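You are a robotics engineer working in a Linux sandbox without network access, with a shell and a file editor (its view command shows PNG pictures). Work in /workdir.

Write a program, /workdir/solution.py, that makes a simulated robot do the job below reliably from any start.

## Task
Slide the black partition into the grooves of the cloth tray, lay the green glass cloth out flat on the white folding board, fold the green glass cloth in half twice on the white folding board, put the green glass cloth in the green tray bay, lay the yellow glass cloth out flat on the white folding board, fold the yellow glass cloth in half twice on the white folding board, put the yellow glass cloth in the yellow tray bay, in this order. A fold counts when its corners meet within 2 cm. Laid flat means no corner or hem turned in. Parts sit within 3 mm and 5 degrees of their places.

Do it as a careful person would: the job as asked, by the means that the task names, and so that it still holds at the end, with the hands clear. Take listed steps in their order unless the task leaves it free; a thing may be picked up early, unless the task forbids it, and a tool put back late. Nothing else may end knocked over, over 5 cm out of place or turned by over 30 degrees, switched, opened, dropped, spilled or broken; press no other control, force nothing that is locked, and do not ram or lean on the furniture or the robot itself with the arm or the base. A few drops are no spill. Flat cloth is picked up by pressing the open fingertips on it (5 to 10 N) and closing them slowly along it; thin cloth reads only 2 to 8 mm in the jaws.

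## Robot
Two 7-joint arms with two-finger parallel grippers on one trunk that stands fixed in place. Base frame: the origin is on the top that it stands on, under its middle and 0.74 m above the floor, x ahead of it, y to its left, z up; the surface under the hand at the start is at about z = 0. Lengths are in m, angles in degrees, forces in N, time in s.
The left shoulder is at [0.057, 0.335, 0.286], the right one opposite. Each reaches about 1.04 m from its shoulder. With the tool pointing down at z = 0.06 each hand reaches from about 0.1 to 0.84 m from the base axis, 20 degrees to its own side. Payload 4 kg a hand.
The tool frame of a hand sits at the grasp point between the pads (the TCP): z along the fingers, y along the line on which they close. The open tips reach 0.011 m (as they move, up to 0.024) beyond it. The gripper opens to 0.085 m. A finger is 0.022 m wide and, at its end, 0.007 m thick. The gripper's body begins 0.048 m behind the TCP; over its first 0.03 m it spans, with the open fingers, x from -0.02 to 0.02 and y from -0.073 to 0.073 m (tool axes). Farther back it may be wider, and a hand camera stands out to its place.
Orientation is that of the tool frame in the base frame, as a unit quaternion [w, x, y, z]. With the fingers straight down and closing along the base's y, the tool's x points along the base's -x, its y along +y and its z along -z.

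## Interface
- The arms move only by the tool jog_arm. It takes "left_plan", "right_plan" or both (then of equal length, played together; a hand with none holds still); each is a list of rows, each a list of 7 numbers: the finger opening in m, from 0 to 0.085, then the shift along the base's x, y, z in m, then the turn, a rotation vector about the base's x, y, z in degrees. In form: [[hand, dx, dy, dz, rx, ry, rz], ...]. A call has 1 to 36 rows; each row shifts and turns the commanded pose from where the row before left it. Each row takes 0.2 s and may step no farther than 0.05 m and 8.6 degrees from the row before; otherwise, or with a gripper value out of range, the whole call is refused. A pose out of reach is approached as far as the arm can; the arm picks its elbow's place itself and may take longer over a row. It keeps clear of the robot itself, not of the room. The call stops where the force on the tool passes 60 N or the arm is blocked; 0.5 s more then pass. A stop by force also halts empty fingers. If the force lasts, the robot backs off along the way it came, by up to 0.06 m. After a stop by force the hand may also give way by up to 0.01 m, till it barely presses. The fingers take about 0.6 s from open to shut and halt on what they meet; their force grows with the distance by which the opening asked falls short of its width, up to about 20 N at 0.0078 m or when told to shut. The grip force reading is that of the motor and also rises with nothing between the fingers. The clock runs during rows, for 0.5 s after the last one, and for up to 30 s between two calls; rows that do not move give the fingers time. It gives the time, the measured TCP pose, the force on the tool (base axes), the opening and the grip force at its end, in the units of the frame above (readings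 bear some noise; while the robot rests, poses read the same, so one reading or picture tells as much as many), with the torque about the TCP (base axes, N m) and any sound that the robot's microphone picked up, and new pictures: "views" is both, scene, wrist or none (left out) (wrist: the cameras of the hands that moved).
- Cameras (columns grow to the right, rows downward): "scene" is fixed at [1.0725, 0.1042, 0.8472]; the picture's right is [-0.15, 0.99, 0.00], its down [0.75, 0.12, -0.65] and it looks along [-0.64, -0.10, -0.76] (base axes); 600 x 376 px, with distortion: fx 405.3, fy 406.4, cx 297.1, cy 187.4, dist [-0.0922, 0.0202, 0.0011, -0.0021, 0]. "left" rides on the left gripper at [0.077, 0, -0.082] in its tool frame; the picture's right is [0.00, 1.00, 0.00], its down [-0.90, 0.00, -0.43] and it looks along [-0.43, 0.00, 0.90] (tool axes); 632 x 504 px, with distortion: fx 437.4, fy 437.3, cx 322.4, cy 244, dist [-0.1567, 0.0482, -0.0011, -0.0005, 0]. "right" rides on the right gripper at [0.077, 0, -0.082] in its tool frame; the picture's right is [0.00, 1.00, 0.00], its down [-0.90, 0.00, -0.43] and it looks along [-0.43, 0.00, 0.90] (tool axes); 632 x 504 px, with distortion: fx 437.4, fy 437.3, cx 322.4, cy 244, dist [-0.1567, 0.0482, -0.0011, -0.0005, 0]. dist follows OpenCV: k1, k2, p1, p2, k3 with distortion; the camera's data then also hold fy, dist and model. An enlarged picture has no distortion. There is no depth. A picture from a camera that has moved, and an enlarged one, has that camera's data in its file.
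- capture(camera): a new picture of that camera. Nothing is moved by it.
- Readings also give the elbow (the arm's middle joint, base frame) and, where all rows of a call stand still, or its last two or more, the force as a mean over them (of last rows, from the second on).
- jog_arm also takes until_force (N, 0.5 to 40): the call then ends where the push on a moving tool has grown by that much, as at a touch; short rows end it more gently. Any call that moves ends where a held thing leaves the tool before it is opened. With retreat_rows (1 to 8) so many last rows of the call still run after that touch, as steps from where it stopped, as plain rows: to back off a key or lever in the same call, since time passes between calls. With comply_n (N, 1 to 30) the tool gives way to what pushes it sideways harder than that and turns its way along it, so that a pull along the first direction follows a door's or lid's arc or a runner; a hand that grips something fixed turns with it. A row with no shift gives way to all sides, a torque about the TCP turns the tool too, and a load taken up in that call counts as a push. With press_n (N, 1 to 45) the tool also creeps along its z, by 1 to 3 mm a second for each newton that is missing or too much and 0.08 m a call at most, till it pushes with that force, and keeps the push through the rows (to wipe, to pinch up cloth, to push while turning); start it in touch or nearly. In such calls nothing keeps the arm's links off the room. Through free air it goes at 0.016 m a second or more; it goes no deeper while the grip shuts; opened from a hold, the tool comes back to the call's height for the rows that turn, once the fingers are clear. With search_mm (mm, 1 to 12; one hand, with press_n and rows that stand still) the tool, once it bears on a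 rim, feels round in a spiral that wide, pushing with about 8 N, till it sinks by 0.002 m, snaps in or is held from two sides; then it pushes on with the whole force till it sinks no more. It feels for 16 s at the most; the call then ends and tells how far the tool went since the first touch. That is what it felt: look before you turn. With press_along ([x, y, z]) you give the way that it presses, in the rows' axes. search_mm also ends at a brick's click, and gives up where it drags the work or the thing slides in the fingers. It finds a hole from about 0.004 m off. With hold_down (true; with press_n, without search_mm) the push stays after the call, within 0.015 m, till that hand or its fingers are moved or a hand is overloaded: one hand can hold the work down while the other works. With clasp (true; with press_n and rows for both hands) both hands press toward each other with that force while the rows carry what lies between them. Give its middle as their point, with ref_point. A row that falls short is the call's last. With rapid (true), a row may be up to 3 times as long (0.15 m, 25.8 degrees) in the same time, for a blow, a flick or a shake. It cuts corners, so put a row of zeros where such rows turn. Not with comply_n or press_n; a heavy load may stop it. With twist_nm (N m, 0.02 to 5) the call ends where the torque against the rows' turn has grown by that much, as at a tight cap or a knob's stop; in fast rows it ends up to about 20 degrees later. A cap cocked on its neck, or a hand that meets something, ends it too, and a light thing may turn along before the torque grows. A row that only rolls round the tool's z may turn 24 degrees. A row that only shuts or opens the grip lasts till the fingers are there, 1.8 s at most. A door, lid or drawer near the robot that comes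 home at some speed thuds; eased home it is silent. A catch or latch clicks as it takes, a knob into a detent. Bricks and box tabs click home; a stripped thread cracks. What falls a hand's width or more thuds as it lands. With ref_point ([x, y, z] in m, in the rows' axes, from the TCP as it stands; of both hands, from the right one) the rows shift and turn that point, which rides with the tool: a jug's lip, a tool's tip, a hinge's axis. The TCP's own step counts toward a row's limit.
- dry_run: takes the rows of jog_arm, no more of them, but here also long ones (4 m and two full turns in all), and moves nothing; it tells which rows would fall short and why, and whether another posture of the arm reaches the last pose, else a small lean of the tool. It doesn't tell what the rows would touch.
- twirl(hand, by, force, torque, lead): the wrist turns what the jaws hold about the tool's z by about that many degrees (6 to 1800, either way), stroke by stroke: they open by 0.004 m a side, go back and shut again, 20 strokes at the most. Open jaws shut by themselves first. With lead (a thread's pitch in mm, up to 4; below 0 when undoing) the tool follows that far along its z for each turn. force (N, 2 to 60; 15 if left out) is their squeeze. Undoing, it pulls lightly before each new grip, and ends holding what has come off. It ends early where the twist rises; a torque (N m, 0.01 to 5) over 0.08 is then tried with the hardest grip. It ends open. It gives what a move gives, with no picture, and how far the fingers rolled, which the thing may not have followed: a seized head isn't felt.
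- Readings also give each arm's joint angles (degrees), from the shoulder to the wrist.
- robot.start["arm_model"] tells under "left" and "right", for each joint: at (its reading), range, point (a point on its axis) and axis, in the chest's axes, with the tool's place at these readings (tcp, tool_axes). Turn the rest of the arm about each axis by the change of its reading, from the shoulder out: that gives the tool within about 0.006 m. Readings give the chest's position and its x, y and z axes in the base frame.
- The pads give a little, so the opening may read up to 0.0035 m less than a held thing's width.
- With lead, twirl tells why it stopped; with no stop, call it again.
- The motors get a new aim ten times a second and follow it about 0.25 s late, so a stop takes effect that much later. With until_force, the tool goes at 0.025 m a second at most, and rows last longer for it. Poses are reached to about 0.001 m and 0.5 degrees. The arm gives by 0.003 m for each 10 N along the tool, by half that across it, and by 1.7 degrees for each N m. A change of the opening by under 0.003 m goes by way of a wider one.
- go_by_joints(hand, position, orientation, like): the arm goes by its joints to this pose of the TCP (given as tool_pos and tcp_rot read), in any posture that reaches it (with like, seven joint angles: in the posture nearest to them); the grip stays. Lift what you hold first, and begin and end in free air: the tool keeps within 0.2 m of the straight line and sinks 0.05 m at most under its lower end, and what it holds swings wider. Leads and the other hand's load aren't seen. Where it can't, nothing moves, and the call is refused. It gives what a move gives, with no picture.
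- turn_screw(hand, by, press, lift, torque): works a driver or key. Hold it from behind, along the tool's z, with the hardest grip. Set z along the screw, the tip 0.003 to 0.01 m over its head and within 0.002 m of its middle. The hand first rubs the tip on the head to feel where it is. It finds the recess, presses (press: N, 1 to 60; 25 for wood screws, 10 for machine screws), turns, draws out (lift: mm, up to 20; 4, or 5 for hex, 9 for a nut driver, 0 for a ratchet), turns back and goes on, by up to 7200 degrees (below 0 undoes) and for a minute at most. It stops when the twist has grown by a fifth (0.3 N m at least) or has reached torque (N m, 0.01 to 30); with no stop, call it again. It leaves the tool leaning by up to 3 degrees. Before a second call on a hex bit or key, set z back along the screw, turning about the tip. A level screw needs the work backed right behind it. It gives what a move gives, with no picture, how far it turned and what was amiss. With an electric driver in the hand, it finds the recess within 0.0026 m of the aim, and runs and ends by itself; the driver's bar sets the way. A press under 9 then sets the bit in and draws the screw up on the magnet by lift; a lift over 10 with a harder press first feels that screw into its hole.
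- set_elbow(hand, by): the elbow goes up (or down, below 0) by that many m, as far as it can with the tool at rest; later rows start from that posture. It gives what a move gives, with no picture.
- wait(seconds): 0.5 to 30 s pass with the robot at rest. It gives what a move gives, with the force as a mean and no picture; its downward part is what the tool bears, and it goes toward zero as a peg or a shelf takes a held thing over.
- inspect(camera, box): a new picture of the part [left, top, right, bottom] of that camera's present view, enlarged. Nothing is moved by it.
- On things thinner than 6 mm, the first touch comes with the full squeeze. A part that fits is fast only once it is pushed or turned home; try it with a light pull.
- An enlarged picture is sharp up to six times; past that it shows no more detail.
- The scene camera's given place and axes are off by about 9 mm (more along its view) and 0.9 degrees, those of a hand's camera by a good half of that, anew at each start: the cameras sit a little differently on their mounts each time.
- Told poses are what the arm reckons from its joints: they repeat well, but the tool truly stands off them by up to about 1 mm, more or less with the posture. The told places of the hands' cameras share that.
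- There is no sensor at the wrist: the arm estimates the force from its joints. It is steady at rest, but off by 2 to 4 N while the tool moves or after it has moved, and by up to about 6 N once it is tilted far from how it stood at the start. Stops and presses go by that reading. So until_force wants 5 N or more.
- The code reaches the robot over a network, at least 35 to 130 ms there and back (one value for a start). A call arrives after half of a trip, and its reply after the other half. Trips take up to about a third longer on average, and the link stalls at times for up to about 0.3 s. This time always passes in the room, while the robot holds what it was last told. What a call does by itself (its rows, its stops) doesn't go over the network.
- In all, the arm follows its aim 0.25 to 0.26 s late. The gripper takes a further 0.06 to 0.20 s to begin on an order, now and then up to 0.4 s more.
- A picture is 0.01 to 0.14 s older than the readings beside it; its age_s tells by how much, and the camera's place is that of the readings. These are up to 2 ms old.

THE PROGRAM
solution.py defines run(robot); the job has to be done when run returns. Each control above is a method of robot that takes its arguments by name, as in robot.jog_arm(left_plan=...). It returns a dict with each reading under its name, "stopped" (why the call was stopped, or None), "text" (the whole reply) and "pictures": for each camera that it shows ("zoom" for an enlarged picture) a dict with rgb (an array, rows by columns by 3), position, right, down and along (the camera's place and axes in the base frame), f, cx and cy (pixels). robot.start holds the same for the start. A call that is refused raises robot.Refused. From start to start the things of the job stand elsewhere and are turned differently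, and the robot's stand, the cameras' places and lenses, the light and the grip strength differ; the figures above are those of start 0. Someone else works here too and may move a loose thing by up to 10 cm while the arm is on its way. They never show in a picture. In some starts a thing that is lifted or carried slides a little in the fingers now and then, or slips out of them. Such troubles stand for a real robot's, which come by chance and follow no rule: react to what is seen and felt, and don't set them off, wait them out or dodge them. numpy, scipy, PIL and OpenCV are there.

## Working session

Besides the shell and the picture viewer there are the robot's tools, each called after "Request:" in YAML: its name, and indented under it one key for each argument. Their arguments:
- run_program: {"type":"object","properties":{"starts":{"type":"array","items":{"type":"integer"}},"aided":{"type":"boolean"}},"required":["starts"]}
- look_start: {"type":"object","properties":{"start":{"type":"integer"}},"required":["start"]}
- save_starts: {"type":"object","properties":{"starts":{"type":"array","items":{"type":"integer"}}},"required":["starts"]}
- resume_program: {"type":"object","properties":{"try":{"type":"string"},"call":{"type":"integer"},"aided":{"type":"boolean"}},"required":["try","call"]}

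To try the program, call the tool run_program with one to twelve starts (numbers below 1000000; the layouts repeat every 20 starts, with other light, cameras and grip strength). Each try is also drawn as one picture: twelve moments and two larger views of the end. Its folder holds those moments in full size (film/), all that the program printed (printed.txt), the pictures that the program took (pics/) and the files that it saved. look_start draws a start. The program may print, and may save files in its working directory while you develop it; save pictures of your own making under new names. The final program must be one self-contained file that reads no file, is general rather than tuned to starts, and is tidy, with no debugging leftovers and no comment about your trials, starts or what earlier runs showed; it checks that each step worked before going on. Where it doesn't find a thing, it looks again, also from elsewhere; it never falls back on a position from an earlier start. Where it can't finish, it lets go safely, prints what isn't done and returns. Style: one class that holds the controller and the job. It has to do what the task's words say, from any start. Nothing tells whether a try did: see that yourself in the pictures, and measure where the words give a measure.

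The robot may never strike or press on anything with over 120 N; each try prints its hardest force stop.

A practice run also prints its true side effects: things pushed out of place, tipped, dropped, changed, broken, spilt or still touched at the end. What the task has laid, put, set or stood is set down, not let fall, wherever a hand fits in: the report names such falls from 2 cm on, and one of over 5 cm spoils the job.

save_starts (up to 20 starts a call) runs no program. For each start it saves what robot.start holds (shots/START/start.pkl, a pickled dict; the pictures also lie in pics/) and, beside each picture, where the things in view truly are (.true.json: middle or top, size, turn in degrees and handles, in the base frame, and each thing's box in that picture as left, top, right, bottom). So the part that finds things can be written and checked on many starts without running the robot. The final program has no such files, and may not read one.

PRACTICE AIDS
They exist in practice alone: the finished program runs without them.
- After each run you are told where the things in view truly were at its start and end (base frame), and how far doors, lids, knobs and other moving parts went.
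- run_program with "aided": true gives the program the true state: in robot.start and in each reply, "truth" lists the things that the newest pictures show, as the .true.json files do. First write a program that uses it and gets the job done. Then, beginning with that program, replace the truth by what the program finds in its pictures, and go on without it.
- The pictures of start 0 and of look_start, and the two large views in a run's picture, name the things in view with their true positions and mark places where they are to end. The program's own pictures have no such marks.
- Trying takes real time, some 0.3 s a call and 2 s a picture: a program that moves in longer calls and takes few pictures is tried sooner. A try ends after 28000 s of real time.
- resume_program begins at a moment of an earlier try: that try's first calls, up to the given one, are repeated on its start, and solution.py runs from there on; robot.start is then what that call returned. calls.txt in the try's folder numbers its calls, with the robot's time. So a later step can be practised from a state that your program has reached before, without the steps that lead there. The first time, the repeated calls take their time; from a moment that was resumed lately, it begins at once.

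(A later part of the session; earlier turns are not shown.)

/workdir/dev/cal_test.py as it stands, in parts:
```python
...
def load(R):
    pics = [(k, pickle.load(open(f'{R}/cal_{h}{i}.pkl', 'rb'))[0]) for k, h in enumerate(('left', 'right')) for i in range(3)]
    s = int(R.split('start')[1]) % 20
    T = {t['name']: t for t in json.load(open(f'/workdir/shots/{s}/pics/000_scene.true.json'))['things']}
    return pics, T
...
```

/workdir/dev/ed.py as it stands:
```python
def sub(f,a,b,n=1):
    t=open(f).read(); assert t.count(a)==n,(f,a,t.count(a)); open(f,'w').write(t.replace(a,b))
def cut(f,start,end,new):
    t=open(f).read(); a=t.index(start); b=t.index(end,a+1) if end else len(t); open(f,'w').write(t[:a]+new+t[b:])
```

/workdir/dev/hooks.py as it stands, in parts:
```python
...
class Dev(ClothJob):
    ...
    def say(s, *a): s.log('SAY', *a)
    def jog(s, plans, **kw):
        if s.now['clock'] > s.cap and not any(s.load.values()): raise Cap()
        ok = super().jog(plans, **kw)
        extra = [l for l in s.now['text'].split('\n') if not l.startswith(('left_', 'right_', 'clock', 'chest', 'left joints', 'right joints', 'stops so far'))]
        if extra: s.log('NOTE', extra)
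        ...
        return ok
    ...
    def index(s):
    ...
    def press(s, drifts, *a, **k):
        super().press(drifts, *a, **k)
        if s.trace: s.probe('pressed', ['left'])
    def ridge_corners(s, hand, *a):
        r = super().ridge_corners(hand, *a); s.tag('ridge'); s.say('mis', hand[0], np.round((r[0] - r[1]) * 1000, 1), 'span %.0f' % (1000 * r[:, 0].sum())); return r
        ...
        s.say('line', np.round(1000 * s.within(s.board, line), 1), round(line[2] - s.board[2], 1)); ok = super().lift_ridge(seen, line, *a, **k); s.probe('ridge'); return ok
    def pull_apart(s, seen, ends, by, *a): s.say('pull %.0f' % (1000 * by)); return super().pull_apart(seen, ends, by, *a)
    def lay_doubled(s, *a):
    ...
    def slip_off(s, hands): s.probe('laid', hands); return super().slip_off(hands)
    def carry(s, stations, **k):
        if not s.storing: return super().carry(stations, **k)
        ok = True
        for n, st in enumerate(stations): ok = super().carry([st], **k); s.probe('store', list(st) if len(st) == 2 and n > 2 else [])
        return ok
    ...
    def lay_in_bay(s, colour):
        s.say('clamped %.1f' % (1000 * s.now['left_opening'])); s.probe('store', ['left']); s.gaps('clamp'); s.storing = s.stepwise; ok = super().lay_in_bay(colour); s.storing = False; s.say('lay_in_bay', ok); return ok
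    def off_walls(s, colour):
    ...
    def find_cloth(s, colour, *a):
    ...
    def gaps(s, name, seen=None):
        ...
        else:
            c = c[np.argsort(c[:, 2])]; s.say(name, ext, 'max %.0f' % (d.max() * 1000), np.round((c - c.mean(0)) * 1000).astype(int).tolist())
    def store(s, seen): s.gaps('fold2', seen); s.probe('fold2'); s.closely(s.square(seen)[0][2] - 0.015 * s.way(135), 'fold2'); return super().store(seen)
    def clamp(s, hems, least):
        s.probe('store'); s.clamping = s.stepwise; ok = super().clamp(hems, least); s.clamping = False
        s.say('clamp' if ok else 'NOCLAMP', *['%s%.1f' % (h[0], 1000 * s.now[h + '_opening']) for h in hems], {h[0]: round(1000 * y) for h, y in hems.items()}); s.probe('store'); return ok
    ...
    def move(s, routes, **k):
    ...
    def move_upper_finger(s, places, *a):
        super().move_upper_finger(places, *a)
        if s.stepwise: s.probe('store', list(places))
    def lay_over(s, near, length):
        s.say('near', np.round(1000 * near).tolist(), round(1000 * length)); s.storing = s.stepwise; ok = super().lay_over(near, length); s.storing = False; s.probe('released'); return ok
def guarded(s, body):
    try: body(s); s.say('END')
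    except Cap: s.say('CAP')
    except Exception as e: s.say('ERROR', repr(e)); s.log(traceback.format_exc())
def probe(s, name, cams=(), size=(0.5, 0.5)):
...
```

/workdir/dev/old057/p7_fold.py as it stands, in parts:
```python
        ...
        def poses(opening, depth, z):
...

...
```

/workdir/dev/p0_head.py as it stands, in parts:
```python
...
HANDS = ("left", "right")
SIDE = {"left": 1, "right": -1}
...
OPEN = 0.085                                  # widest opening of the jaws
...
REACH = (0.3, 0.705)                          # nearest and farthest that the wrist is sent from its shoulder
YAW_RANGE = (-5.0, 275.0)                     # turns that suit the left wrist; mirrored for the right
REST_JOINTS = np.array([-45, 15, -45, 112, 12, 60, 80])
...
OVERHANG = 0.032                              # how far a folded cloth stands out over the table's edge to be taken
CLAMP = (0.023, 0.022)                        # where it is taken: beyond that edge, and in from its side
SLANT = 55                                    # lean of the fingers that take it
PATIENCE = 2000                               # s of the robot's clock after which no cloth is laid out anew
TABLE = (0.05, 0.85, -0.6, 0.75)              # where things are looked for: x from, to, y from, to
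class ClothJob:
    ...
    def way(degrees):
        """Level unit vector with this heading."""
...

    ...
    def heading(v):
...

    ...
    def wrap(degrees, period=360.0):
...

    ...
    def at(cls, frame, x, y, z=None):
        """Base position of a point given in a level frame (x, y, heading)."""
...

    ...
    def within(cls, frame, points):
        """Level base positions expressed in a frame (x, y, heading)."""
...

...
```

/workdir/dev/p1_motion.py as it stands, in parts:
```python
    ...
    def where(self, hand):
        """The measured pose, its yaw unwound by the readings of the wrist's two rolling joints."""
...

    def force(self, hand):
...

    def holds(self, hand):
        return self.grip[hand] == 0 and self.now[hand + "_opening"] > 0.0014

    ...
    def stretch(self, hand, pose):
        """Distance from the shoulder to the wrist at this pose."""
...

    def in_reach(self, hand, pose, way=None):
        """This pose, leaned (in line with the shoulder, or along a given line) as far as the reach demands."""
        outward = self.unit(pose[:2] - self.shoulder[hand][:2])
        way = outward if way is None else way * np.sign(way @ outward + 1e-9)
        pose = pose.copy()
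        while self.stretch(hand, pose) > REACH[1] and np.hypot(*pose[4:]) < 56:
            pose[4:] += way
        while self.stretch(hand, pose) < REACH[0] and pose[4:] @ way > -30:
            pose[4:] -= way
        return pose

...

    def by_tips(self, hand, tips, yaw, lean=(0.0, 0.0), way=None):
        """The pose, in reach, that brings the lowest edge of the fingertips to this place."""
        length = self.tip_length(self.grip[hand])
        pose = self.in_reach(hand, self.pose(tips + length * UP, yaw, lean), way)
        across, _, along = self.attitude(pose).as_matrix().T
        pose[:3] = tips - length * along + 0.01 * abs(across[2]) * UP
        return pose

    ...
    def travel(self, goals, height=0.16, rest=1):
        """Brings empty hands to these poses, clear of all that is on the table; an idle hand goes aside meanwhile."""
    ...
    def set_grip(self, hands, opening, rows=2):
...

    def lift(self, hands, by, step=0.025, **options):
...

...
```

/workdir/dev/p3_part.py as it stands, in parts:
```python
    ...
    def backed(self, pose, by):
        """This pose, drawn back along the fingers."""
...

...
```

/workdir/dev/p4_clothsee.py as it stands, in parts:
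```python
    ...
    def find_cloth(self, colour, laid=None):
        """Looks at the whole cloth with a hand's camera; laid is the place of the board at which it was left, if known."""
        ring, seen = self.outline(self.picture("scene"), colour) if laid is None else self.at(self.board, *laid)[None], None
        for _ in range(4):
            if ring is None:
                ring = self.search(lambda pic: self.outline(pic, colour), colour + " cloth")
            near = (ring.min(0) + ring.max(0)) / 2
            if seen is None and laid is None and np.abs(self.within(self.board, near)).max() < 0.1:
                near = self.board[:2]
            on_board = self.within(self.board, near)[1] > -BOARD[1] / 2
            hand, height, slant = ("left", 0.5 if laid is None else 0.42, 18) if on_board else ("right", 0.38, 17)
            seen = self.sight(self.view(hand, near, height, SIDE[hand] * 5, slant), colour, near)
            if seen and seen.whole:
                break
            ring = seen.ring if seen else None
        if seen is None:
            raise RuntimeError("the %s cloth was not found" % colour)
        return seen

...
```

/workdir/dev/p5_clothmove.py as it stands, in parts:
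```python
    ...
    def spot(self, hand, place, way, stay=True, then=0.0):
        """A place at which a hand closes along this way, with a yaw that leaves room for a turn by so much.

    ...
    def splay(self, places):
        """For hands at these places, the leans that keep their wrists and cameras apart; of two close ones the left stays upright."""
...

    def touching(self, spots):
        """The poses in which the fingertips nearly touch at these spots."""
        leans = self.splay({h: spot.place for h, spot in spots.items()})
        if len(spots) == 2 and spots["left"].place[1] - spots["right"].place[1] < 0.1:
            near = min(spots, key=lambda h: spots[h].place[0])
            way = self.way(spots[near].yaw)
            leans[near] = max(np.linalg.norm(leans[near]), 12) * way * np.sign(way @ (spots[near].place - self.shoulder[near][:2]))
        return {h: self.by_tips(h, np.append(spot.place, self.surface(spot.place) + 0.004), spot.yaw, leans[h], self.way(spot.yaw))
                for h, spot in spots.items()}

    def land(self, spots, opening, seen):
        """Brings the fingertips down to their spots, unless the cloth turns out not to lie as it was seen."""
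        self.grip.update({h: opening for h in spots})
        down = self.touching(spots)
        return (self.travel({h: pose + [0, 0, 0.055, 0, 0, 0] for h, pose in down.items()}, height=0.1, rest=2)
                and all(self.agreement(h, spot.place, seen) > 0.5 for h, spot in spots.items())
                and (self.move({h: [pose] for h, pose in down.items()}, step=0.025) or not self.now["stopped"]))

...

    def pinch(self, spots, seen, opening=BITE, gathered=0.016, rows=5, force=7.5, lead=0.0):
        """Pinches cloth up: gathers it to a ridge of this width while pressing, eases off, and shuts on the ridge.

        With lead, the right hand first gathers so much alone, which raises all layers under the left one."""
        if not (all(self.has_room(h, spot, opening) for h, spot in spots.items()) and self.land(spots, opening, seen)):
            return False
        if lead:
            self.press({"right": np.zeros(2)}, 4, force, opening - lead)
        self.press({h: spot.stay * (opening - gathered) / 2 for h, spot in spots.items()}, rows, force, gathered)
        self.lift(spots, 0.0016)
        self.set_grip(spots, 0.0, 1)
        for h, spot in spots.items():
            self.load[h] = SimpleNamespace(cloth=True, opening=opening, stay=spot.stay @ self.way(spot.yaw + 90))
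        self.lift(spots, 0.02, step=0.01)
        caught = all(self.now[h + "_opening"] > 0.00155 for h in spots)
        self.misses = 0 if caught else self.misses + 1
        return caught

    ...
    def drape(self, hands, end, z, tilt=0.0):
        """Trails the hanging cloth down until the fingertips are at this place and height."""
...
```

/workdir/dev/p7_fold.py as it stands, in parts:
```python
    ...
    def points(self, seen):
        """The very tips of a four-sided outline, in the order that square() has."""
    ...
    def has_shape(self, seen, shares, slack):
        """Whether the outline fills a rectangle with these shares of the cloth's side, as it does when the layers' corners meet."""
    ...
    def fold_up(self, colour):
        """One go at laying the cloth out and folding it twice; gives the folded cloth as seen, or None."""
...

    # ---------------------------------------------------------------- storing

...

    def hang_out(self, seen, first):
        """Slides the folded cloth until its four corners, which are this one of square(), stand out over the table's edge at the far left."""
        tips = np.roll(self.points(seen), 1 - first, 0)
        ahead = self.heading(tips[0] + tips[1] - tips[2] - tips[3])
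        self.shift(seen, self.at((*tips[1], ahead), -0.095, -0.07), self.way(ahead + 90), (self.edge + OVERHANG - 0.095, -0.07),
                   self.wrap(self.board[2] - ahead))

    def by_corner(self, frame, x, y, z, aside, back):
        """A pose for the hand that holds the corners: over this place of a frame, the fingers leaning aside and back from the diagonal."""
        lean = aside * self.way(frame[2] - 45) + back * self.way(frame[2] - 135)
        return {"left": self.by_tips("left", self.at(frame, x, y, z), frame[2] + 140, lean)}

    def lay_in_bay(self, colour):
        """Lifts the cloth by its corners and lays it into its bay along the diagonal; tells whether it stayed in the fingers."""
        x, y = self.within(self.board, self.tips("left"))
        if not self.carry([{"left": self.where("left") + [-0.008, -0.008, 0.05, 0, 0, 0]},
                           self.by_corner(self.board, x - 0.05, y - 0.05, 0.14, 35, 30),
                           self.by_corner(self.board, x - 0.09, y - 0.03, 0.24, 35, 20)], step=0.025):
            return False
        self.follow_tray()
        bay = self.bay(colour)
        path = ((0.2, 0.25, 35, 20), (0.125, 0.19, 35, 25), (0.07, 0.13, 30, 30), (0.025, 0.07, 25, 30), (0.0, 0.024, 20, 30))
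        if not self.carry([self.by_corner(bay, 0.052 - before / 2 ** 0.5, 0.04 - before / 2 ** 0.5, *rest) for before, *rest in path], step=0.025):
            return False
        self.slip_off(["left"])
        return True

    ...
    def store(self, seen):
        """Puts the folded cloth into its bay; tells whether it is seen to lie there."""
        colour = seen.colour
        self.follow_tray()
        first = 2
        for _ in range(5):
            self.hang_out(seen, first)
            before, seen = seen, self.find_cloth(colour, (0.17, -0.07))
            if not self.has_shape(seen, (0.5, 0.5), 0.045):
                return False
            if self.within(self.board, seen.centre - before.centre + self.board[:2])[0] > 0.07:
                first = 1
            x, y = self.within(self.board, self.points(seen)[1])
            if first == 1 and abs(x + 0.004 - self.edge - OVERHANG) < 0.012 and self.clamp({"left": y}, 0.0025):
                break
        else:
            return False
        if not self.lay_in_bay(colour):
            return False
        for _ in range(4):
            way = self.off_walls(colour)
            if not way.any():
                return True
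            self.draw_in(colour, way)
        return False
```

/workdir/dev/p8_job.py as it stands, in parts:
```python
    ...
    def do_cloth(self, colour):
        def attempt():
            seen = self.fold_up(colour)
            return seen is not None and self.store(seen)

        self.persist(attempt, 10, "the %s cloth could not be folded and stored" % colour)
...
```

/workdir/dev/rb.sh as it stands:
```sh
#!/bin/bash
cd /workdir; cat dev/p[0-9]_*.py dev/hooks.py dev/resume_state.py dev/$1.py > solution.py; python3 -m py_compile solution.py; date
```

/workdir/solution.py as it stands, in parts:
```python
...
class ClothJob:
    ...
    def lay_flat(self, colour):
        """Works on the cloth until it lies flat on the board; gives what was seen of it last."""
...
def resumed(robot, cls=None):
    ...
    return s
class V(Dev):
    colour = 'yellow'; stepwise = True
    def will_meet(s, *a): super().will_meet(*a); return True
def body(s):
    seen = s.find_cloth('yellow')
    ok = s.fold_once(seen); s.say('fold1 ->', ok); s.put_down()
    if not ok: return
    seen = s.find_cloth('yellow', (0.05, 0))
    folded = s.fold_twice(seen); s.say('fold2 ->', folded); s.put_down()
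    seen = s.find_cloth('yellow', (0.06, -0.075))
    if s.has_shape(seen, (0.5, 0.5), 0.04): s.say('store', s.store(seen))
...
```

View /workdir/pics/m.png

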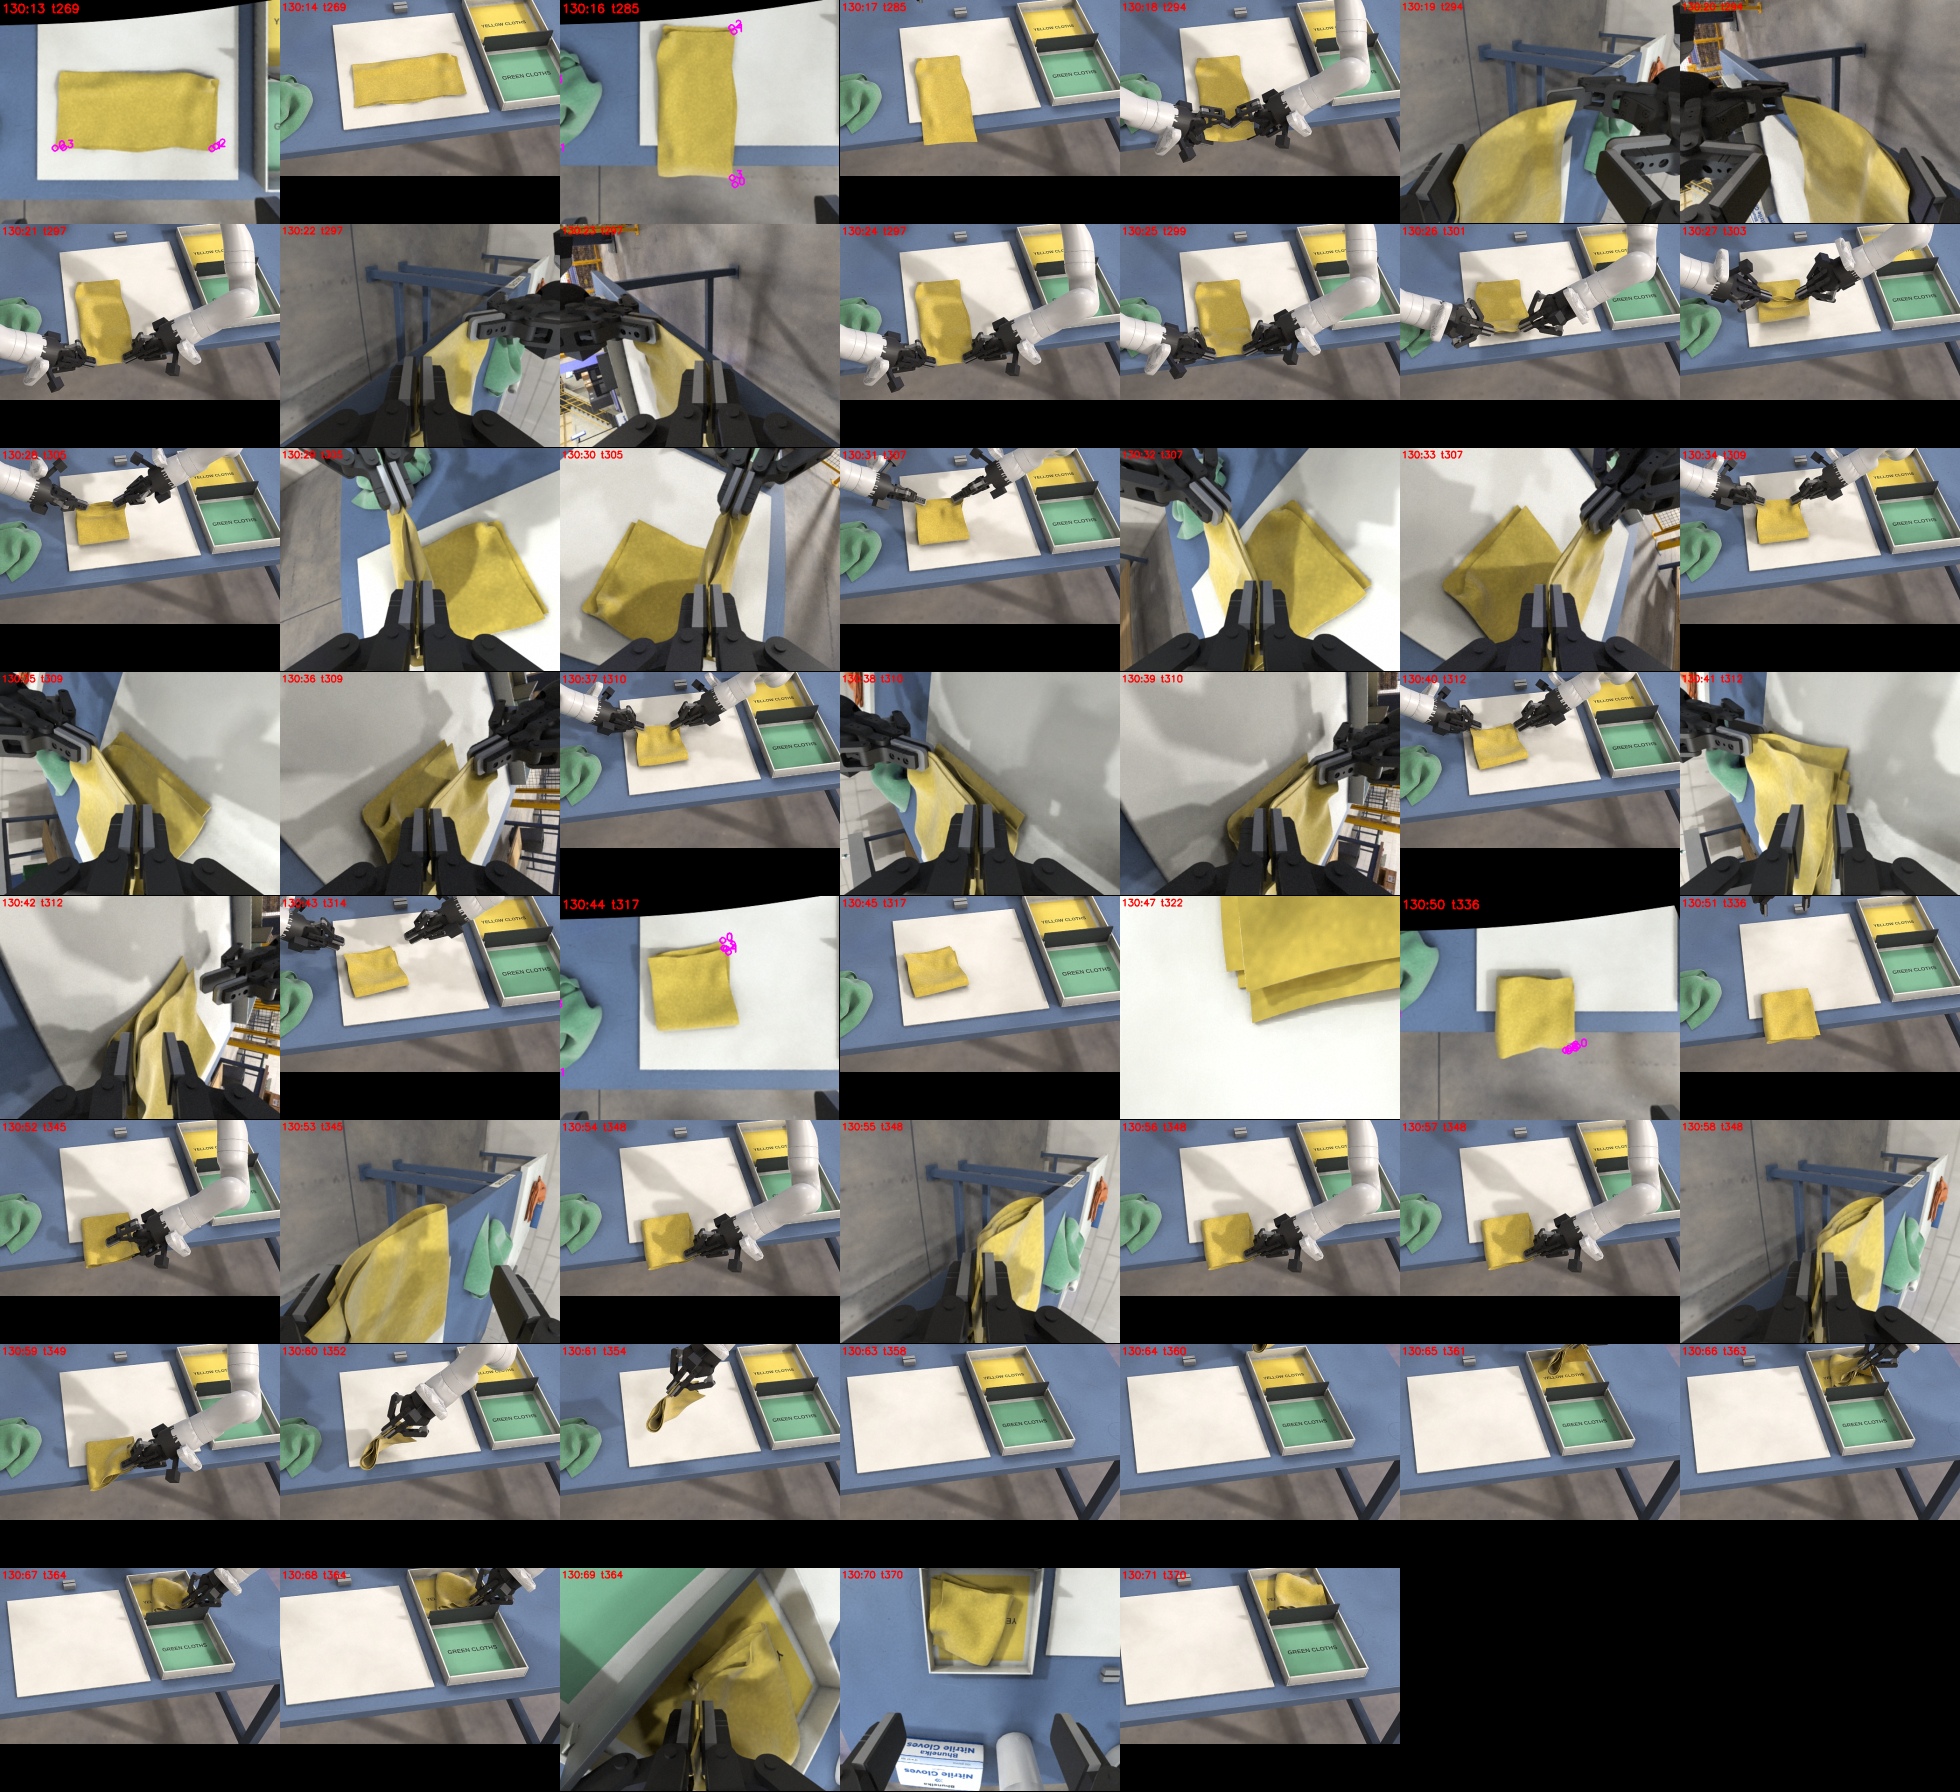

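```bash
cd /workdir/dev; grep -n "t=30[89]\|t=31[0-3]\|t=29[4-6]" ../runs/058_start130/log.txt | grep -v "pic \|TAG" | cut -c1-420; tail -n +1 ../runs/058_start130/calls.txt | sed -n '1,400p' | grep -n "" | sed -n '205,222p' | cut -c1-300
```

```text
75:[153 t=294.5]   jog 7 {} ('l', [0.721, 0.052, 0.044, 180.129, 0.181, -55.127], 'F', [2.6, 4.0, -0.9], 'o', 0.0857, 'T', [-0.24, 0.09, -0.37], 'j', [-2, 74, -12, 51, -49, 64, 25], 'el', [0.47, 0.35, 0.4]) ('r', [0.721, -0.005, 0.045, -180.259, 0.244, 55.282], 'F', [-2.5, -5.3, 0.6], 'o', 0.0857, 'T', [0.21, -0.01, -0.39], 'j', [-4, 78, -31, 49, -29, 55, 15], 'el', [0.47, -0.37, 0.38])
82:[159 t=294.5] SAY P store 0:(248 -16 28) 1:(-29 -10 12) 2:(-36 -14 7) 3:(236 -18 21) | l(236 -61 38)o85.7 r(237 -100 39)o85.7
83:[166 t=296.9]   jog 7 {} ('l', [0.718, 0.081, 0.019, 179.741, -0.601, -55.281], 'F', [2.4, -3.4, -0.5], 'o', 0.0024, 'T', [-0.29, 0.25, -0.13], 'j', [-5, 77, -12, 49, -48, 66, 28], 'el', [0.47, 0.37, 0.38]) ('r', [0.717, -0.034, 0.019, -179.871, -0.42, 55.538], 'F', [-4.0, 3.2, 2.0], 'o', 0.0024, 'T', [-0.1, -0.13, -0.4], 'j', [-7, 80, -31, 49, -29, 56, 18], 'el', [0.47, -0.39, 0.36])
90:[171 t=296.9] SAY P store 0:(243 -13 26) 1:(-29 -10 12) 2:(-36 -14 7) 3:(231 -17 22) | l(233 -44 5)o2.4 r(233 -118 5)o2.4
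91:[171 t=296.9] SAY clamp l2.4 r2.4 {'l': -15, 'r': -146}
94:[173 t=296.9] SAY P store 0:(243 -13 26) 1:(-29 -10 12) 2:(-36 -14 7) 3:(231 -17 22) | l(233 -44 5)o2.4 r(233 -118 5)o2.4
95:[173 t=296.9] SAY near [[-36.0, -15.0], [-40.0, -138.0]] 279
124:[226 t=308.6]   jog 4 {} ('l', [0.468, 0.089, 0.056, 20.309, 0.632, -55.583], 'F', [0.1, -32.2, -0.2], 'o', 0.0024, 'T', [-0.68, 0.24, -0.39], 'j', [-39, 75, -59, 112, 6, 17, 162], 'el', [0.37, 0.59, 0.4]) ('r', [0.463, -0.033, 0.057, -20.436, 0.908, 55.436], 'F', [-0.2, 32.3, 0.4], 'o', 0.0024, 'T', [0.54, 0.04, -0.25], 'j', [-32, 77, -62, 113, 28, 10, 136], 'el', [0.4, -0.56, 0.38])
131:[231 t=308.6] SAY P store 0:(-23 -6 64) 1:(-30 -10 12) 2:(-37 -14 7) 3:(-15 -10 60) | l(-16 -36 42)o2.4 r(-21 -116 43)o2.4
132:[236 t=310.2]   jog 3 {} ('l', [0.458, 0.089, 0.037, 10.354, 0.803, -55.074], 'F', [-0.1, -33.8, -1.3], 'o', 0.0024, 'T', [-0.75, 0.34, -0.31], 'j', [-40, 79, -61, 114, 22, 15, 158], 'el', [0.37, 0.6, 0.37]) ('r', [0.452, -0.033, 0.037, -10.354, 0.792, 54.973], 'F', [-0.7, 34.9, 0.9], 'o', 0.0024, 'T', [0.42, -0.13, -0.57], 'j', [-32, 79, -60, 115, 34, 8, 142], 'el', [0.4, -0.56, 0.37])
139:[241 t=310.2] SAY P store 0:(-32 -6 44) 1:(-30 -10 13) 2:(-37 -14 7) 3:(-26 -10 41) | l(-26 -35 23)o2.4 r(-32 -117 23)o2.4
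140:[246 t=311.9]   jog 3 {} ('l', [0.467, 0.102, 0.042, 11.179, 2.122, -53.409], 'F', [2.7, 0.4, -1.2], 'o', 0.018, 'T', [-0.23, 0.34, -0.22], 'j', [-41, 77, -61, 114, 22, 16, 158], 'el', [0.36, 0.6, 0.38]) ('r', [0.456, -0.046, 0.042, -10.795, 0.771, 53.632], 'F', [-4.5, -0.6, 1.3], 'o', 0.0184, 'T', [-0.15, -0.19, -0.58], 'j', [-33, 77, -61, 114, 34, 10, 142], 'el', [0.4, -0.56, 0.38])
147:[251 t=311.9] SAY P store 0:(-57 -30 6) 1:(-36 -20 9) 2:(-42 -24 6) 3:(-43 -28 16) | l(-16 -21 28)o18.0 r(-29 -131 27)o18.4
148:[257 t=313.9]   jog 5 {} ('l', [0.458, 0.135, 0.073, 10.085, 0.188, -54.967], 'F', [3.9, 1.3, -0.5], 'o', 0.018, 'T', [-0.16, 0.48, -0.46], 'j', [-48, 78, -67, 113, 27, 25, 154], 'el', [0.32, 0.64, 0.38]) ('r', [0.451, -0.078, 0.073, -10.191, 0.434, 54.434], 'F', [-2.0, -0.9, 0.1], 'o', 0.0184, 'T', [0.02, -0.03, -0.28], 'j', [-40, 76, -66, 116, 33, 16, 143], 'el', [0.36, -0.6, 0.39])
151:[258 t=313.9] SAY P released 0:(-57 -30 6) 1:(-36 -20 9) 2:(-42 -24 6) 3:(-43 -28 16) | l(-26 11 59)o18.0 r(-33 -163 59)o18.4
152:[258 t=313.9] SAY fold2 -> True
205:205 310.3 s inspect
206:206 310.4 s capture
207:207 310.6 s capture
208:208 311.9 s jog_arm
209:209 312.0 s inspect
210:210 312.1 s capture
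211:211 312.3 s capture
212:212 313.9 s jog_arm
213:213 314.1 s inspect
214:214 317.3 s jog_arm
215:215 317.4 s capture
216:216 317.9 s inspect
217:217 321.6 s jog_arm
218:218 321.7 s capture
219:219 321.8 s inspect
220:220 322.0 s inspect
221:221 325.1 s jog_arm
222:222 325.2 s capture
```

```bash
cd /workdir/dev; grep -h "SAY MISS" ../runs/054_start*/log.txt | sed 's/.*MISS//' | tr '\n' ' ' | cut -c1-900; echo; grep -h "SAY fold1" ../runs/054_start*/log.txt | cut -d' ' -f2- | head -50; cat kin.py | head -30; grep -n "REACH\|self.edge" p*.py
```

```text
 l0.4 r3.2  l0.0 r2.9  l2.9 r0.4  l3.2 r0.0  l2.9 r0.0  l1.1 r2.1  l4.0 r0.0  l3.2 r0.0  r0.0  l2.5 r0.0  l2.1 r0.0  r1.5  r1.1  l0.0  l0.0 r2.9  l52.0  l0.0 r2.3  l0.0 r2.3  l2.3 r0.0  r0.0  r0.0  l2.7 r1.3  l0.4 r2.3  l0.0  r1.1  l1.4  r51.8  l2.3 r1.2  l2.3 r0.0  l0.0  l3.2 r1.2  l2.3 r0.0  l2.3 r0.0  l0.0 r4.0  l0.0 r3.4  l0.0 r3.0  l0.0 r4.9  l0.0 r2.3  l1.5 r2.3  l2.3 r0.0  l2.3 r0.0  l2.3 r1.5  l0.0  l2.8 r0.0  l0.0 r2.4  l0.0 r2.0  l2.4 r0.0  l0.4 r2.4  l0.0 r2.4  l2.4 r0.0  l2.8 r1.2  l52.0 r52.4  l2.4 r1.2  l2.4 r0.0  l1.2  l1.2 r2.8  l52.0  r1.2  r0.0  r0.0  r0.0  l0.0 r2.3 

t=562.6] SAY fold1 [143 285] [[0, 8, 5], [-2, 2, 3]]
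t=230.4] SAY fold1 [145 289] [[-4, -10, 3], [-3, -1, 4]]
t=258.5] SAY fold1 [147 269] [[-11, -1, 2], [0, 5, 3]]
t=689.9] SAY fold1 [145 286] [[-4, -7, 2], [-2, 4, 6]]
t=373.7] SAY fold1 [143 285] [[-3, -1, 2], [-1, 2, 8]]
t=412.3] SAY fold1 [144 272] [[-3, -1, 2], [-3, -22, 5]]
t=673.7] SAY fold1 [143 288] [[2, -3, 3], [-1, -3, 6]]
t=241.2] SAY fold1 [141 288] [[1, -4, 3], [2, 4, 1]]
t=273.8] SAY fold1 [153 265] [[6, 1, 2], [2, -13, 1]]
t=404.5] SAY fold1 [144 290] [[2, -1, 1], [1, 4, 3]]
t=708.9] SAY fold1 [145 288] [[-1, 1, 1], [-4, 2, 2]]
t=746.9] SAY fold1 [145 271] [[4, -2, 1], [-4, 8, 1]]
t=759.1] SAY fold1 [144 291] [[14, -10, 0], [20, -6, 6]]
t=791.9] SAY fold1 [150 258] [[-2, -1, 2], [15, -1, 5]]
t=803.6] SAY fold1 [146 292] [[-3, 0, 2], [14, 0, 3]]
t=647.4] SAY fold1 [144 289] [[1, -5, 0], [1, 5, 2]]
t=325.0] SAY fold1 [147 284] [[-8, 4, 2], [2, -5, 7]]
t=734.1] SAY fold1 [145 283] [[5, 3, 1], [0, -1, 2]]
t=760.8] SAY fold1 [141 269] [[-8, -28, 0], [1, 4, 2]]
t=772.3] SAY fold1 [141 282] [[-7, -28, 0], [-1, 1, 2]]
t=804.2] SAY fold1 [146 276] [[-10, -27, 0], [3, 8, 1]]
t=397.1] SAY fold1 [144 284] [[-2, -7, 2], [-2, 1, 2]]
t=429.1] SAY fold1 [144 273] [[-3, -8, 2], [0, 4, 1]]
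t=453.3] SAY fold1 [165 269] [[-90, 28, 3], [-28, 29, 18]]
t=468.1] SAY fold1 [169 291] [[-111, 17, 2], [7, -1, 11]]
t=482.9] SAY fold1 [169 278] [[-131, 5, 1], [-56, -52, 0]]
t=519.1] SAY fold1 [192 253] [[-177, -5, 1], [-51, -58, 0]]
t=746.2] SAY fold1 [145 285] [[-5, -2, 0], [3, -1, 2]]
t=787.3] SAY fold1 [138 255] [[5, -1, 1], [3, 3, 1]]
t=799.1] SAY fold1 [138 289] [[7, 3, 1], [2, 2, 3]]
import pickle, numpy as np
from scipy.spatial.transform import Rotation as Rot
d=pickle.load(open('/workdir/shots/0/start.pkl','rb'))
for h in ('left','right'):
    m=d['arm_model'][h]; P=np.array(m['point']); A=np.array(m['axis'])
    print(h,'upper',np.linalg.norm(P[3]-P[1]),'fore',np.linalg.norm(P[5]-P[3]),'hand',np.linalg.norm(np.array(m['tcp'])-P[5]))
p0_head.py:21:REACH = (0.3, 0.705)                          # nearest and farthest that the wrist is sent from its shoulder
p0_head.py:53:        self.board = self.tray = self.stand = self.edge = None
p1_motion.py:33:        while self.stretch(hand, pose) > REACH[1] and np.hypot(*pose[4:]) < 56:
p1_motion.py:35:        while self.stretch(hand, pose) < REACH[0] and pose[4:] @ way > -30:
p2_see.py:268:        self.edge = np.median(ends) if len(ends) > 1 else None
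p5_clothmove.py:134:        if self.edge is None:
p5_clothmove.py:137:        beyond = self.edge + 0.025 + 0.12 * length
p5_clothmove.py:138:        path = [(beyond, length + 0.03), (beyond, 0.6 * length), (self.edge - 0.25 * length, 0.4 * length),
p5_clothmove.py:139:                (self.edge - 0.7 * length, max(0.22 * length, z)), (end[0], z)]
p7_fold.py:94:            return {h: (self.edge + CLAMP[0], y - SIDE[h] * depth) for h, y in hems.items()}
p7_fold.py:116:            self.shift(seen, start, along, (self.edge + OVERHANG - length / 2, -0.075), self.wrap(self.board[2] - self.heading(along)))
p7_fold.py:126:            hems = ring[np.abs(ring[:, 0] - self.edge) < 0.006, 1]
p7_fold.py:127:            if (np.abs(near[:, 0] + length - self.edge - OVERHANG).max() < 0.012 and len(hems)
p7_fold.py:171:        self.shift(seen, self.at((*tips[1], ahead), -0.095, -0.07), self.way(ahead + 90), (self.edge + OVERHANG - 0.095, -0.07),
p7_fold.py:227:            if first == 1 and abs(x + 0.004 - self.edge - OVERHANG) < 0.012 and self.clamp({"left": y}, 0.0025):
```

```bash
cd /workdir/dev; python3 kin.py; mkdir -p old058; cp p[0-9]_*.py hooks.py old058/; cat > /tmp/x.py <<'EOF'
from ed import *
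cut('p7_fold.py', '    def pull_apart(', '    # ---------------------------------------------------------------- storing', '''    def slide(self, seen, tips, length, y):
        """Presses on the cloth and slides it along the board's x, at this y, until it stands out over the table's edge.

        Its corners come in the order in which they are to end: far right, far left, near left, near right."""
        start = (*tips[2:].mean(0), self.heading(tips[0] + tips[1] - tips[2] - tips[3]))
        goal, turn = (*self.at(self.board, self.edge + OVERHANG - length, y), self.board[2]), self.wrap(self.board[2] - start[2])
        wide = np.linalg.norm(tips[2] - tips[3]) > 0.2
        local = {h: (length - 0.09, SIDE[h] * 0.095) for h in HANDS} if wide else {"left": (min(length / 2, length - 0.09), 0)}
        spots = {h: self.spot(h, self.at(start, *place), self.way(start[2] + 90), then=turn) for h, place in local.items()}
        if not self.land(spots, 0.05 if wide else 0.08, seen, 12 * wide * self.way(self.board[2])):
            return False
        drifts = {h: self.at(goal, *place) - spots[h].place for h, place in local.items()}
        self.press(drifts, 3 + int(max(abs(turn) / 8, *(np.linalg.norm(d) / 0.014 for d in drifts.values()))), 5, turn=turn)
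        self.lift(spots, 0.05)
        return True

    def hang_out(self, seen, y, turned):
        """Brings one end of the cloth out over the table's edge: its far end, or with turned its left one.

        Gives the cloth as it is then seen and the lengths of its left and right side, or None."""
        tips = np.roll(self.points(seen), -turned, 0)
        lengths = np.linalg.norm(tips[[1, 0]] - tips[[2, 3]], axis=1)
        for _ in range(4):
            turned &= not self.slide(seen, tips, lengths.mean(), y)
            cover, seen = seen.cover, self.find_cloth(seen.colour, (self.edge + OVERHANG - lengths.mean() / 2, y))
            if not 0.75 < seen.cover / cover < 1.25:
                return None
            tips = np.roll(self.points(seen), -turned, 0)
            near = self.within(self.board, tips[2:])
            if not turned and np.abs(near[:, 0] + lengths - self.edge - OVERHANG).max() < 0.009 and abs(near[:, 1].mean() - y) < 0.02:
                return seen, lengths
        return None

    def beside(self, hand, place, z, opening=0.0, yaw=180.0, slant=55.0):
        """The pose in which a hand, slanting in from its own side, has its lower fingertip at this place of the board."""
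        self.grip[hand], inward = opening, self.way(self.board[2] - SIDE[hand] * 90)
        middle = self.at(self.board, *place, z) + opening / 2 * np.append(self.way(slant)[0] * inward, self.way(slant)[1])
        return self.by_tips(hand, middle, self.board[2] + SIDE[hand] * yaw, slant * inward, self.way(self.board[2]), FULL_REACH)

    def move_upper_finger(self, places, z, opening, *attitude):
        """Opens or shuts slanting jaws while their lower fingertips stay at these places; the jaws follow a row behind the arm."""
        plans = {}
        for h, place in places.items():
            openings = np.linspace(self.grip[h], opening, 2 + int(abs(opening - self.grip[h]) / 0.015))
            steps = np.diff([self.beside(h, place, z, o, *attitude)[:3] for o in openings], axis=0)
            plans[h] = [[o, *step, 0, 0, 0] for o, step in zip(openings, steps)] + [[opening] + [0] * 6] * 2
        self.jog(plans)

    def clamp(self, hands, seen, layers):
        """Takes cloth that stands out over the table's edge from the side, with one finger under its so many layers."""
        ring = self.within(self.board, seen.ring)
        at_edge = ring[np.argsort(np.abs(ring[:, 0] - self.edge + 0.004))[:20], 1]
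        hems = {h: np.array([self.edge + CLAMP[0], SIDE[h] * np.max(SIDE[h] * at_edge)]) for h in hands}
        for h, hem in hems.items():
            hem[0] += 0.0012 * self.beside(h, hem, -0.048, OPEN)[4:] @ self.way(self.board[2])
        places = {h: hem - [0, SIDE[h] * CLAMP[1]] for h, hem in hems.items()}

        def route(*stops):
            return {h: [self.beside(h, place + [0, SIDE[h] * out], z, OPEN) for out, z in stops] for h, place in places.items()}

        if not self.travel({h: poses[0] for h, poses in route((0.034, 0.02)).items()}, height=0.12):
            return False
        if self.move(route((0.034, -0.048), (0, -0.048)), step=0.015) and self.move(route((0, 0.004)), step=0.008):
            self.move_upper_finger(places, 0.004, 0.0)
            if all(self.now[h + "_opening"] > 0.001 * layers - 0.0003 for h in hands):
                self.load.update({h: SimpleNamespace(cloth=True, opening=0.03, stay=0.0) for h in hands})
                return True
            self.move_upper_finger(places, 0.004, OPEN)
        self.move(route((0.037, min(self.tips(h)[2] for h in hands) - 0.035), (0.037, 0.04)), step=0.02)
        return False

    def lay_over(self, seen, lengths, layers):
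        """Carries the clamped end of the cloth, whose sides are so long, over to its near end and lets go."""
        tips, low = self.within(self.board, self.points(seen)), 0.011 + 0.005 * layers
        starts = {h: self.within(self.board, self.tips(h)) for h in HANDS}
        ends = {h: np.array([2 * x + length - starts[h][0] + 0.003 * layers, starts[h][1] + np.mean(tips[2:, 1] - tips[:2, 1]) - SIDE[h] * 0.002])
                for h, x, length in zip(HANDS, tips[2:, 0], lengths)}
        arc = ((0.03, 0.03, 170, 55), (0.2, 0.065, 140, 55), (0.45, 0.11, 95, 50), (0.68, 0.105, 60, 45), (0.85, 0.075, 35, 38),
               (0.96, 0.04, 15, 32), (1, low, 5, 30))
        if not self.carry([{h: self.beside(h, start + gone * (ends[h] - start) - [0, SIDE[h] * 0.008 * self.way(yaw)[1]], z, 0.0, yaw, slant)
                            for h, start in starts.items()} for gone, z, yaw, slant in arc], step=0.018, rest=1):
            return False
        self.move_upper_finger(ends, low, 0.014, 5, 30)
        self.load.update({h: None for h in HANDS})
        self.move({h: [self.beside(h, end + [0, SIDE[h] * out], low + up, 0.014, 5, 30) for out, up in ((0.018, 0.005), (0.032, 0.018), (0.036, 0.05))]
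                   for h, end in ends.items()}, step=0.012)
        return True

    def fold(self, seen, layers):
        """Folds the cloth, which has so many layers, in half; gives it as it is then seen, or None."""
        y = -0.025 if layers == 1 else -0.075
        seen, lengths = self.hang_out(seen, y, layers > 1) or (None, None)
        if seen is None or not (self.clamp(HANDS, seen, layers) and self.lay_over(seen, lengths, layers)):
            return None
        seen = self.find_cloth(seen.colour, (0.04, y))
        return seen if self.has_shape(seen, (0.51, 1.02 / layers), 0.03) else None

''')
cut('p7_fold.py', '    def hang_out(self, seen, first)', '    def by_corner(', '')
sub('p7_fold.py', '''        self.slip_off(["left"])
''', '''        self.set_grip(["left"], 0.022)
        self.load["left"] = None
        self.move({"left": [self.backed(self.where("left"), 0.06)]}, step=0.02)
''')
cut('p7_fold.py', '        first = 2\n', '        for _ in range(4):\n            way', '''        seen, _ = self.hang_out(seen, -0.075, True) or (None, None)
        if seen is None or not (self.clamp(["left"], seen, 4) and self.lay_in_bay(colour)):
            return False
''')
sub('p8_job.py', '''            seen = self.fold_up(colour)
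            return seen is not None and self.store(seen)
''', '''            doubled = self.fold(self.lay_flat(colour), 1)
            folded = doubled and self.fold(doubled, 2)
            return folded and self.store(folded)
''')
cut('p4_clothsee.py', '    def ridge_corners(', None, '')
sub('p0_head.py', 'SLANT = 55                                    # lean of the fingers that take it\n', '')
sub('p0_head.py', 'YAW_RANGE =', 'FULL_REACH = 0.724                            # farthest where the hand presses on nothing\nYAW_RANGE =')
sub('p1_motion.py', 'def in_reach(self, hand, pose, way=None):', 'def in_reach(self, hand, pose, way=None, reach=REACH[1]):')
sub('p1_motion.py', 'self.stretch(hand, pose) > REACH[1] and', 'self.stretch(hand, pose) > reach and')
sub('p1_motion.py', 'lean=(0.0, 0.0), way=None):', 'lean=(0.0, 0.0), way=None, reach=REACH[1]):')
sub('p1_motion.py', 'yaw, lean), way)\n', 'yaw, lean), way, reach)\n')
sub('p1_motion.py', '> 0.0014', '> 0.0007')
sub('p5_clothmove.py', '''    def touching(self, spots):
        """The poses in which the fingertips nearly touch at these spots."""
        leans = self.splay({h: spot.place for h, spot in spots.items()})
''', '''    def touching(self, spots, lean=0.0):
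        """The poses in which the fingertips nearly touch at these spots."""
        leans = {h: lean + apart for h, apart in self.splay({h: spot.place for h, spot in spots.items()}).items()}
''')
sub('p5_clothmove.py', 'def land(self, spots, opening, seen):', 'def land(self, spots, opening, seen, lean=0.0):')
sub('p5_clothmove.py', 'down = self.touching(spots)', 'down = self.touching(spots, lean)')
sub('p5_clothmove.py', '''rows=5, force=7.5, lead=0.0):
        """Pinches cloth up: gathers it to a ridge of this width while pressing, eases off, and shuts on the ridge.

        With lead, the right hand first gathers so much alone, which raises all layers under the left one."""
''', '''rows=5, force=7.5):
        """Pinches cloth up: gathers it to a ridge of this width while pressing, eases off, and shuts on the ridge."""
''')
sub('p5_clothmove.py', '''        if lead:
            self.press({"right": np.zeros(2)}, 4, force, opening - lead)
''', '')
sub('p5_clothmove.py', '''        if self.edge is None:
            return self.drape(hands, self.at(self.board, *end), z, tilt)
''', '')
# hooks
s = open('hooks.py').read()
def drop(start, end):
    global s
    a = s.index(start); b = s.index(end, a + 1); s = s[:a] + s[b:]
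drop('    def ridge_corners(', '    def carry(')
drop('    def clamp(s, hems', '    clamping = False')
drop('    def lay_over(s, near', 'def guarded(')
s = s.replace('def guarded(', '''    def clamp(s, hands, seen, layers):
        s.probe('store'); t = s.within(s.board, s.points(seen)); s.say('tips', np.round(1000 * t).astype(int).tolist())
        s.clamping = s.stepwise; ok = super().clamp(hands, seen, layers); s.clamping = False
        s.say('clamp%d' % layers if ok else 'NOCLAMP%d' % layers, *['%s%.1f F%s x%.0f' % (h[0], 1000 * s.now[h + '_opening'], np.round(s.force(h)).astype(int).tolist(), s.where(h)[4]) for h in hands]); s.probe('store'); return ok
    def lay_over(s, seen, lengths, layers):
        s.say('lengths', np.round(1000 * lengths)); s.laying = True; ok = super().lay_over(seen, lengths, layers); s.laying = False; s.probe('released'); return ok
    laying = False
    def slide(s, seen, tips, length, y):
        s.say('slide %.0f' % (1000 * length), np.round(1000 * s.within(s.board, tips[2:])).astype(int).tolist()); return super().slide(seen, tips, length, y)
    def fold(s, seen, layers):
        s.colour = seen.colour; s.probe('flat' if layers == 1 else 'strip'); r = super().fold(seen, layers); s.gaps('fold%d' % layers, s.last_seen); s.say('FOLD%d' % layers, r is not None); return r
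def guarded(''')
s = s.replace('''        super().move_upper_finger(places, *a)
        if s.stepwise: s.probe('store', list(places))
''', '''        if s.laying: s.say('F', [np.round(s.force(h)).astype(int).tolist() for h in places]); s.probe('laid', list(places) if s.stepwise else [])
        super().move_upper_finger(places, *a)
        if s.stepwise: s.probe('store', list(places))
''')
s = s.replace("def store(s, seen): s.gaps('fold2', seen); s.probe('fold2');", "def store(s, seen):")
s = s.replace("s.storing = s.stepwise; ok = super().lay_in_bay", "ok = super().lay_in_bay")
open('hooks.py', 'w').write(s)
open('r13.py', 'w').write('''class V(Dev):
    colour = 'yellow'; stepwise = True
def body(s):
    seen = s.find_cloth('yellow')
    doubled = s.fold(seen, 1)
    folded = doubled and s.fold(doubled, 2)
    if folded: s.say('store', s.store(folded))
def run(robot):
    s = resumed(robot, V); s.cap = 420; guarded(s, body)
''')
EOF
PYTHONPATH=. python3 /tmp/x.py; ./rb.sh r13; python3 -m pyflakes ../solution.py 2>/dev/null | head; grep -n "def backed" -A4 p3_part.py; sed -n '/def store/,$p' p7_fold.py
```

```text
left upper 0.4208609271481495 fore 0.3144533828725651 hand 0.30950008077543373
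right upper 0.42078532531446483 fore 0.31445311256211156 hand 0.3095000807754338
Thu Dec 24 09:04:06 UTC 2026
107:    def backed(self, pose, by):
108-        """This pose, drawn back along the fingers."""
109-        return pose - np.append(by * self.attitude(pose).apply(UP), np.zeros(3))
110-
111-    def check_hold(self):
    def store(self, seen):
        """Puts the folded cloth into its bay; tells whether it is seen to lie there."""
        colour = seen.colour
        self.follow_tray()
        seen, _ = self.hang_out(seen, -0.075, True) or (None, None)
        if seen is None or not (self.clamp(["left"], seen, 4) and self.lay_in_bay(colour)):
            return False
        for _ in range(4):
            way = self.off_walls(colour)
            if not way.any():
                return True
            self.draw_in(colour, way)
        return False
```

```bash
cd /workdir/dev; cat > /tmp/x.py <<'EOF'
from ed import *
sub('p4_clothsee.py', '("left", 0.5 if laid is None else 0.42, 18)', '("left", 0.49, 17.5)')
EOF
PYTHONPATH=. python3 /tmp/x.py; ./rb.sh r13
```

```text
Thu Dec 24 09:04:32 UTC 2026
```

Request:
resume_program:
  try: "038_start130"
  call: 137
  aided: true

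```text
start 130: the program ran to its end; ended at 343 s after 74 calls; force stops 0; side effects: none; picture: runs/059_start130/film.png
truly, at the start (base frame, m): partition middle [0.27, 0.13, 0.03], turned 90.0 degrees; green glass cloth middle [0.563, -0.243, 0.016], its own corners [[0.557, -0.265, 0.001], [0.67, -0.226, 0.001], [0.556, -0.242, 0.003], [0.548, -0.232, 0.003]], 35% lying open; white folding board top [0.485, 0.105, 0.005], turned 90.0 degrees; green tray bay top [0.564, 0.415, 0.004], turned 90.0 degrees; yellow glass cloth middle [0.297, -0.211, 0.014], its own corners [[0.212, -0.188, 0.003], [0.322, -0.142, 0.001], [0.221, -0.256, 0.001], [0.202, -0.173, 0.001]], 30% lying open; yellow tray bay top [0.376, 0.415, 0.004], turned 90.0 degrees; cloth tray middle [0.47, 0.415, 0.018], turned 90.0 degrees
truly, at the end (base frame, m): partition middle [0.47, 0.416, 0.034], turned 90.0 degrees; green glass cloth middle [0.563, -0.243, 0.016], its own corners [[0.557, -0.265, 0.001], [0.67, -0.226, 0.001], [0.556, -0.242, 0.003], [0.548, -0.232, 0.003]], 35% lying open; white folding board top [0.485, 0.105, 0.005], turned 90.0 degrees; green tray bay top [0.564, 0.415, 0.004], turned 90.0 degrees; yellow glass cloth middle [0.591, 0.031, 0.006], its own corners [[0.449, 0.08, 0.01], [0.719, 0.103, -0.008], [0.721, 0.097, -0.014], [0.455, 0.09, 0.007]], 52% lying open; yellow tray bay top [0.376, 0.415, 0.004], turned 90.0 degrees
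```

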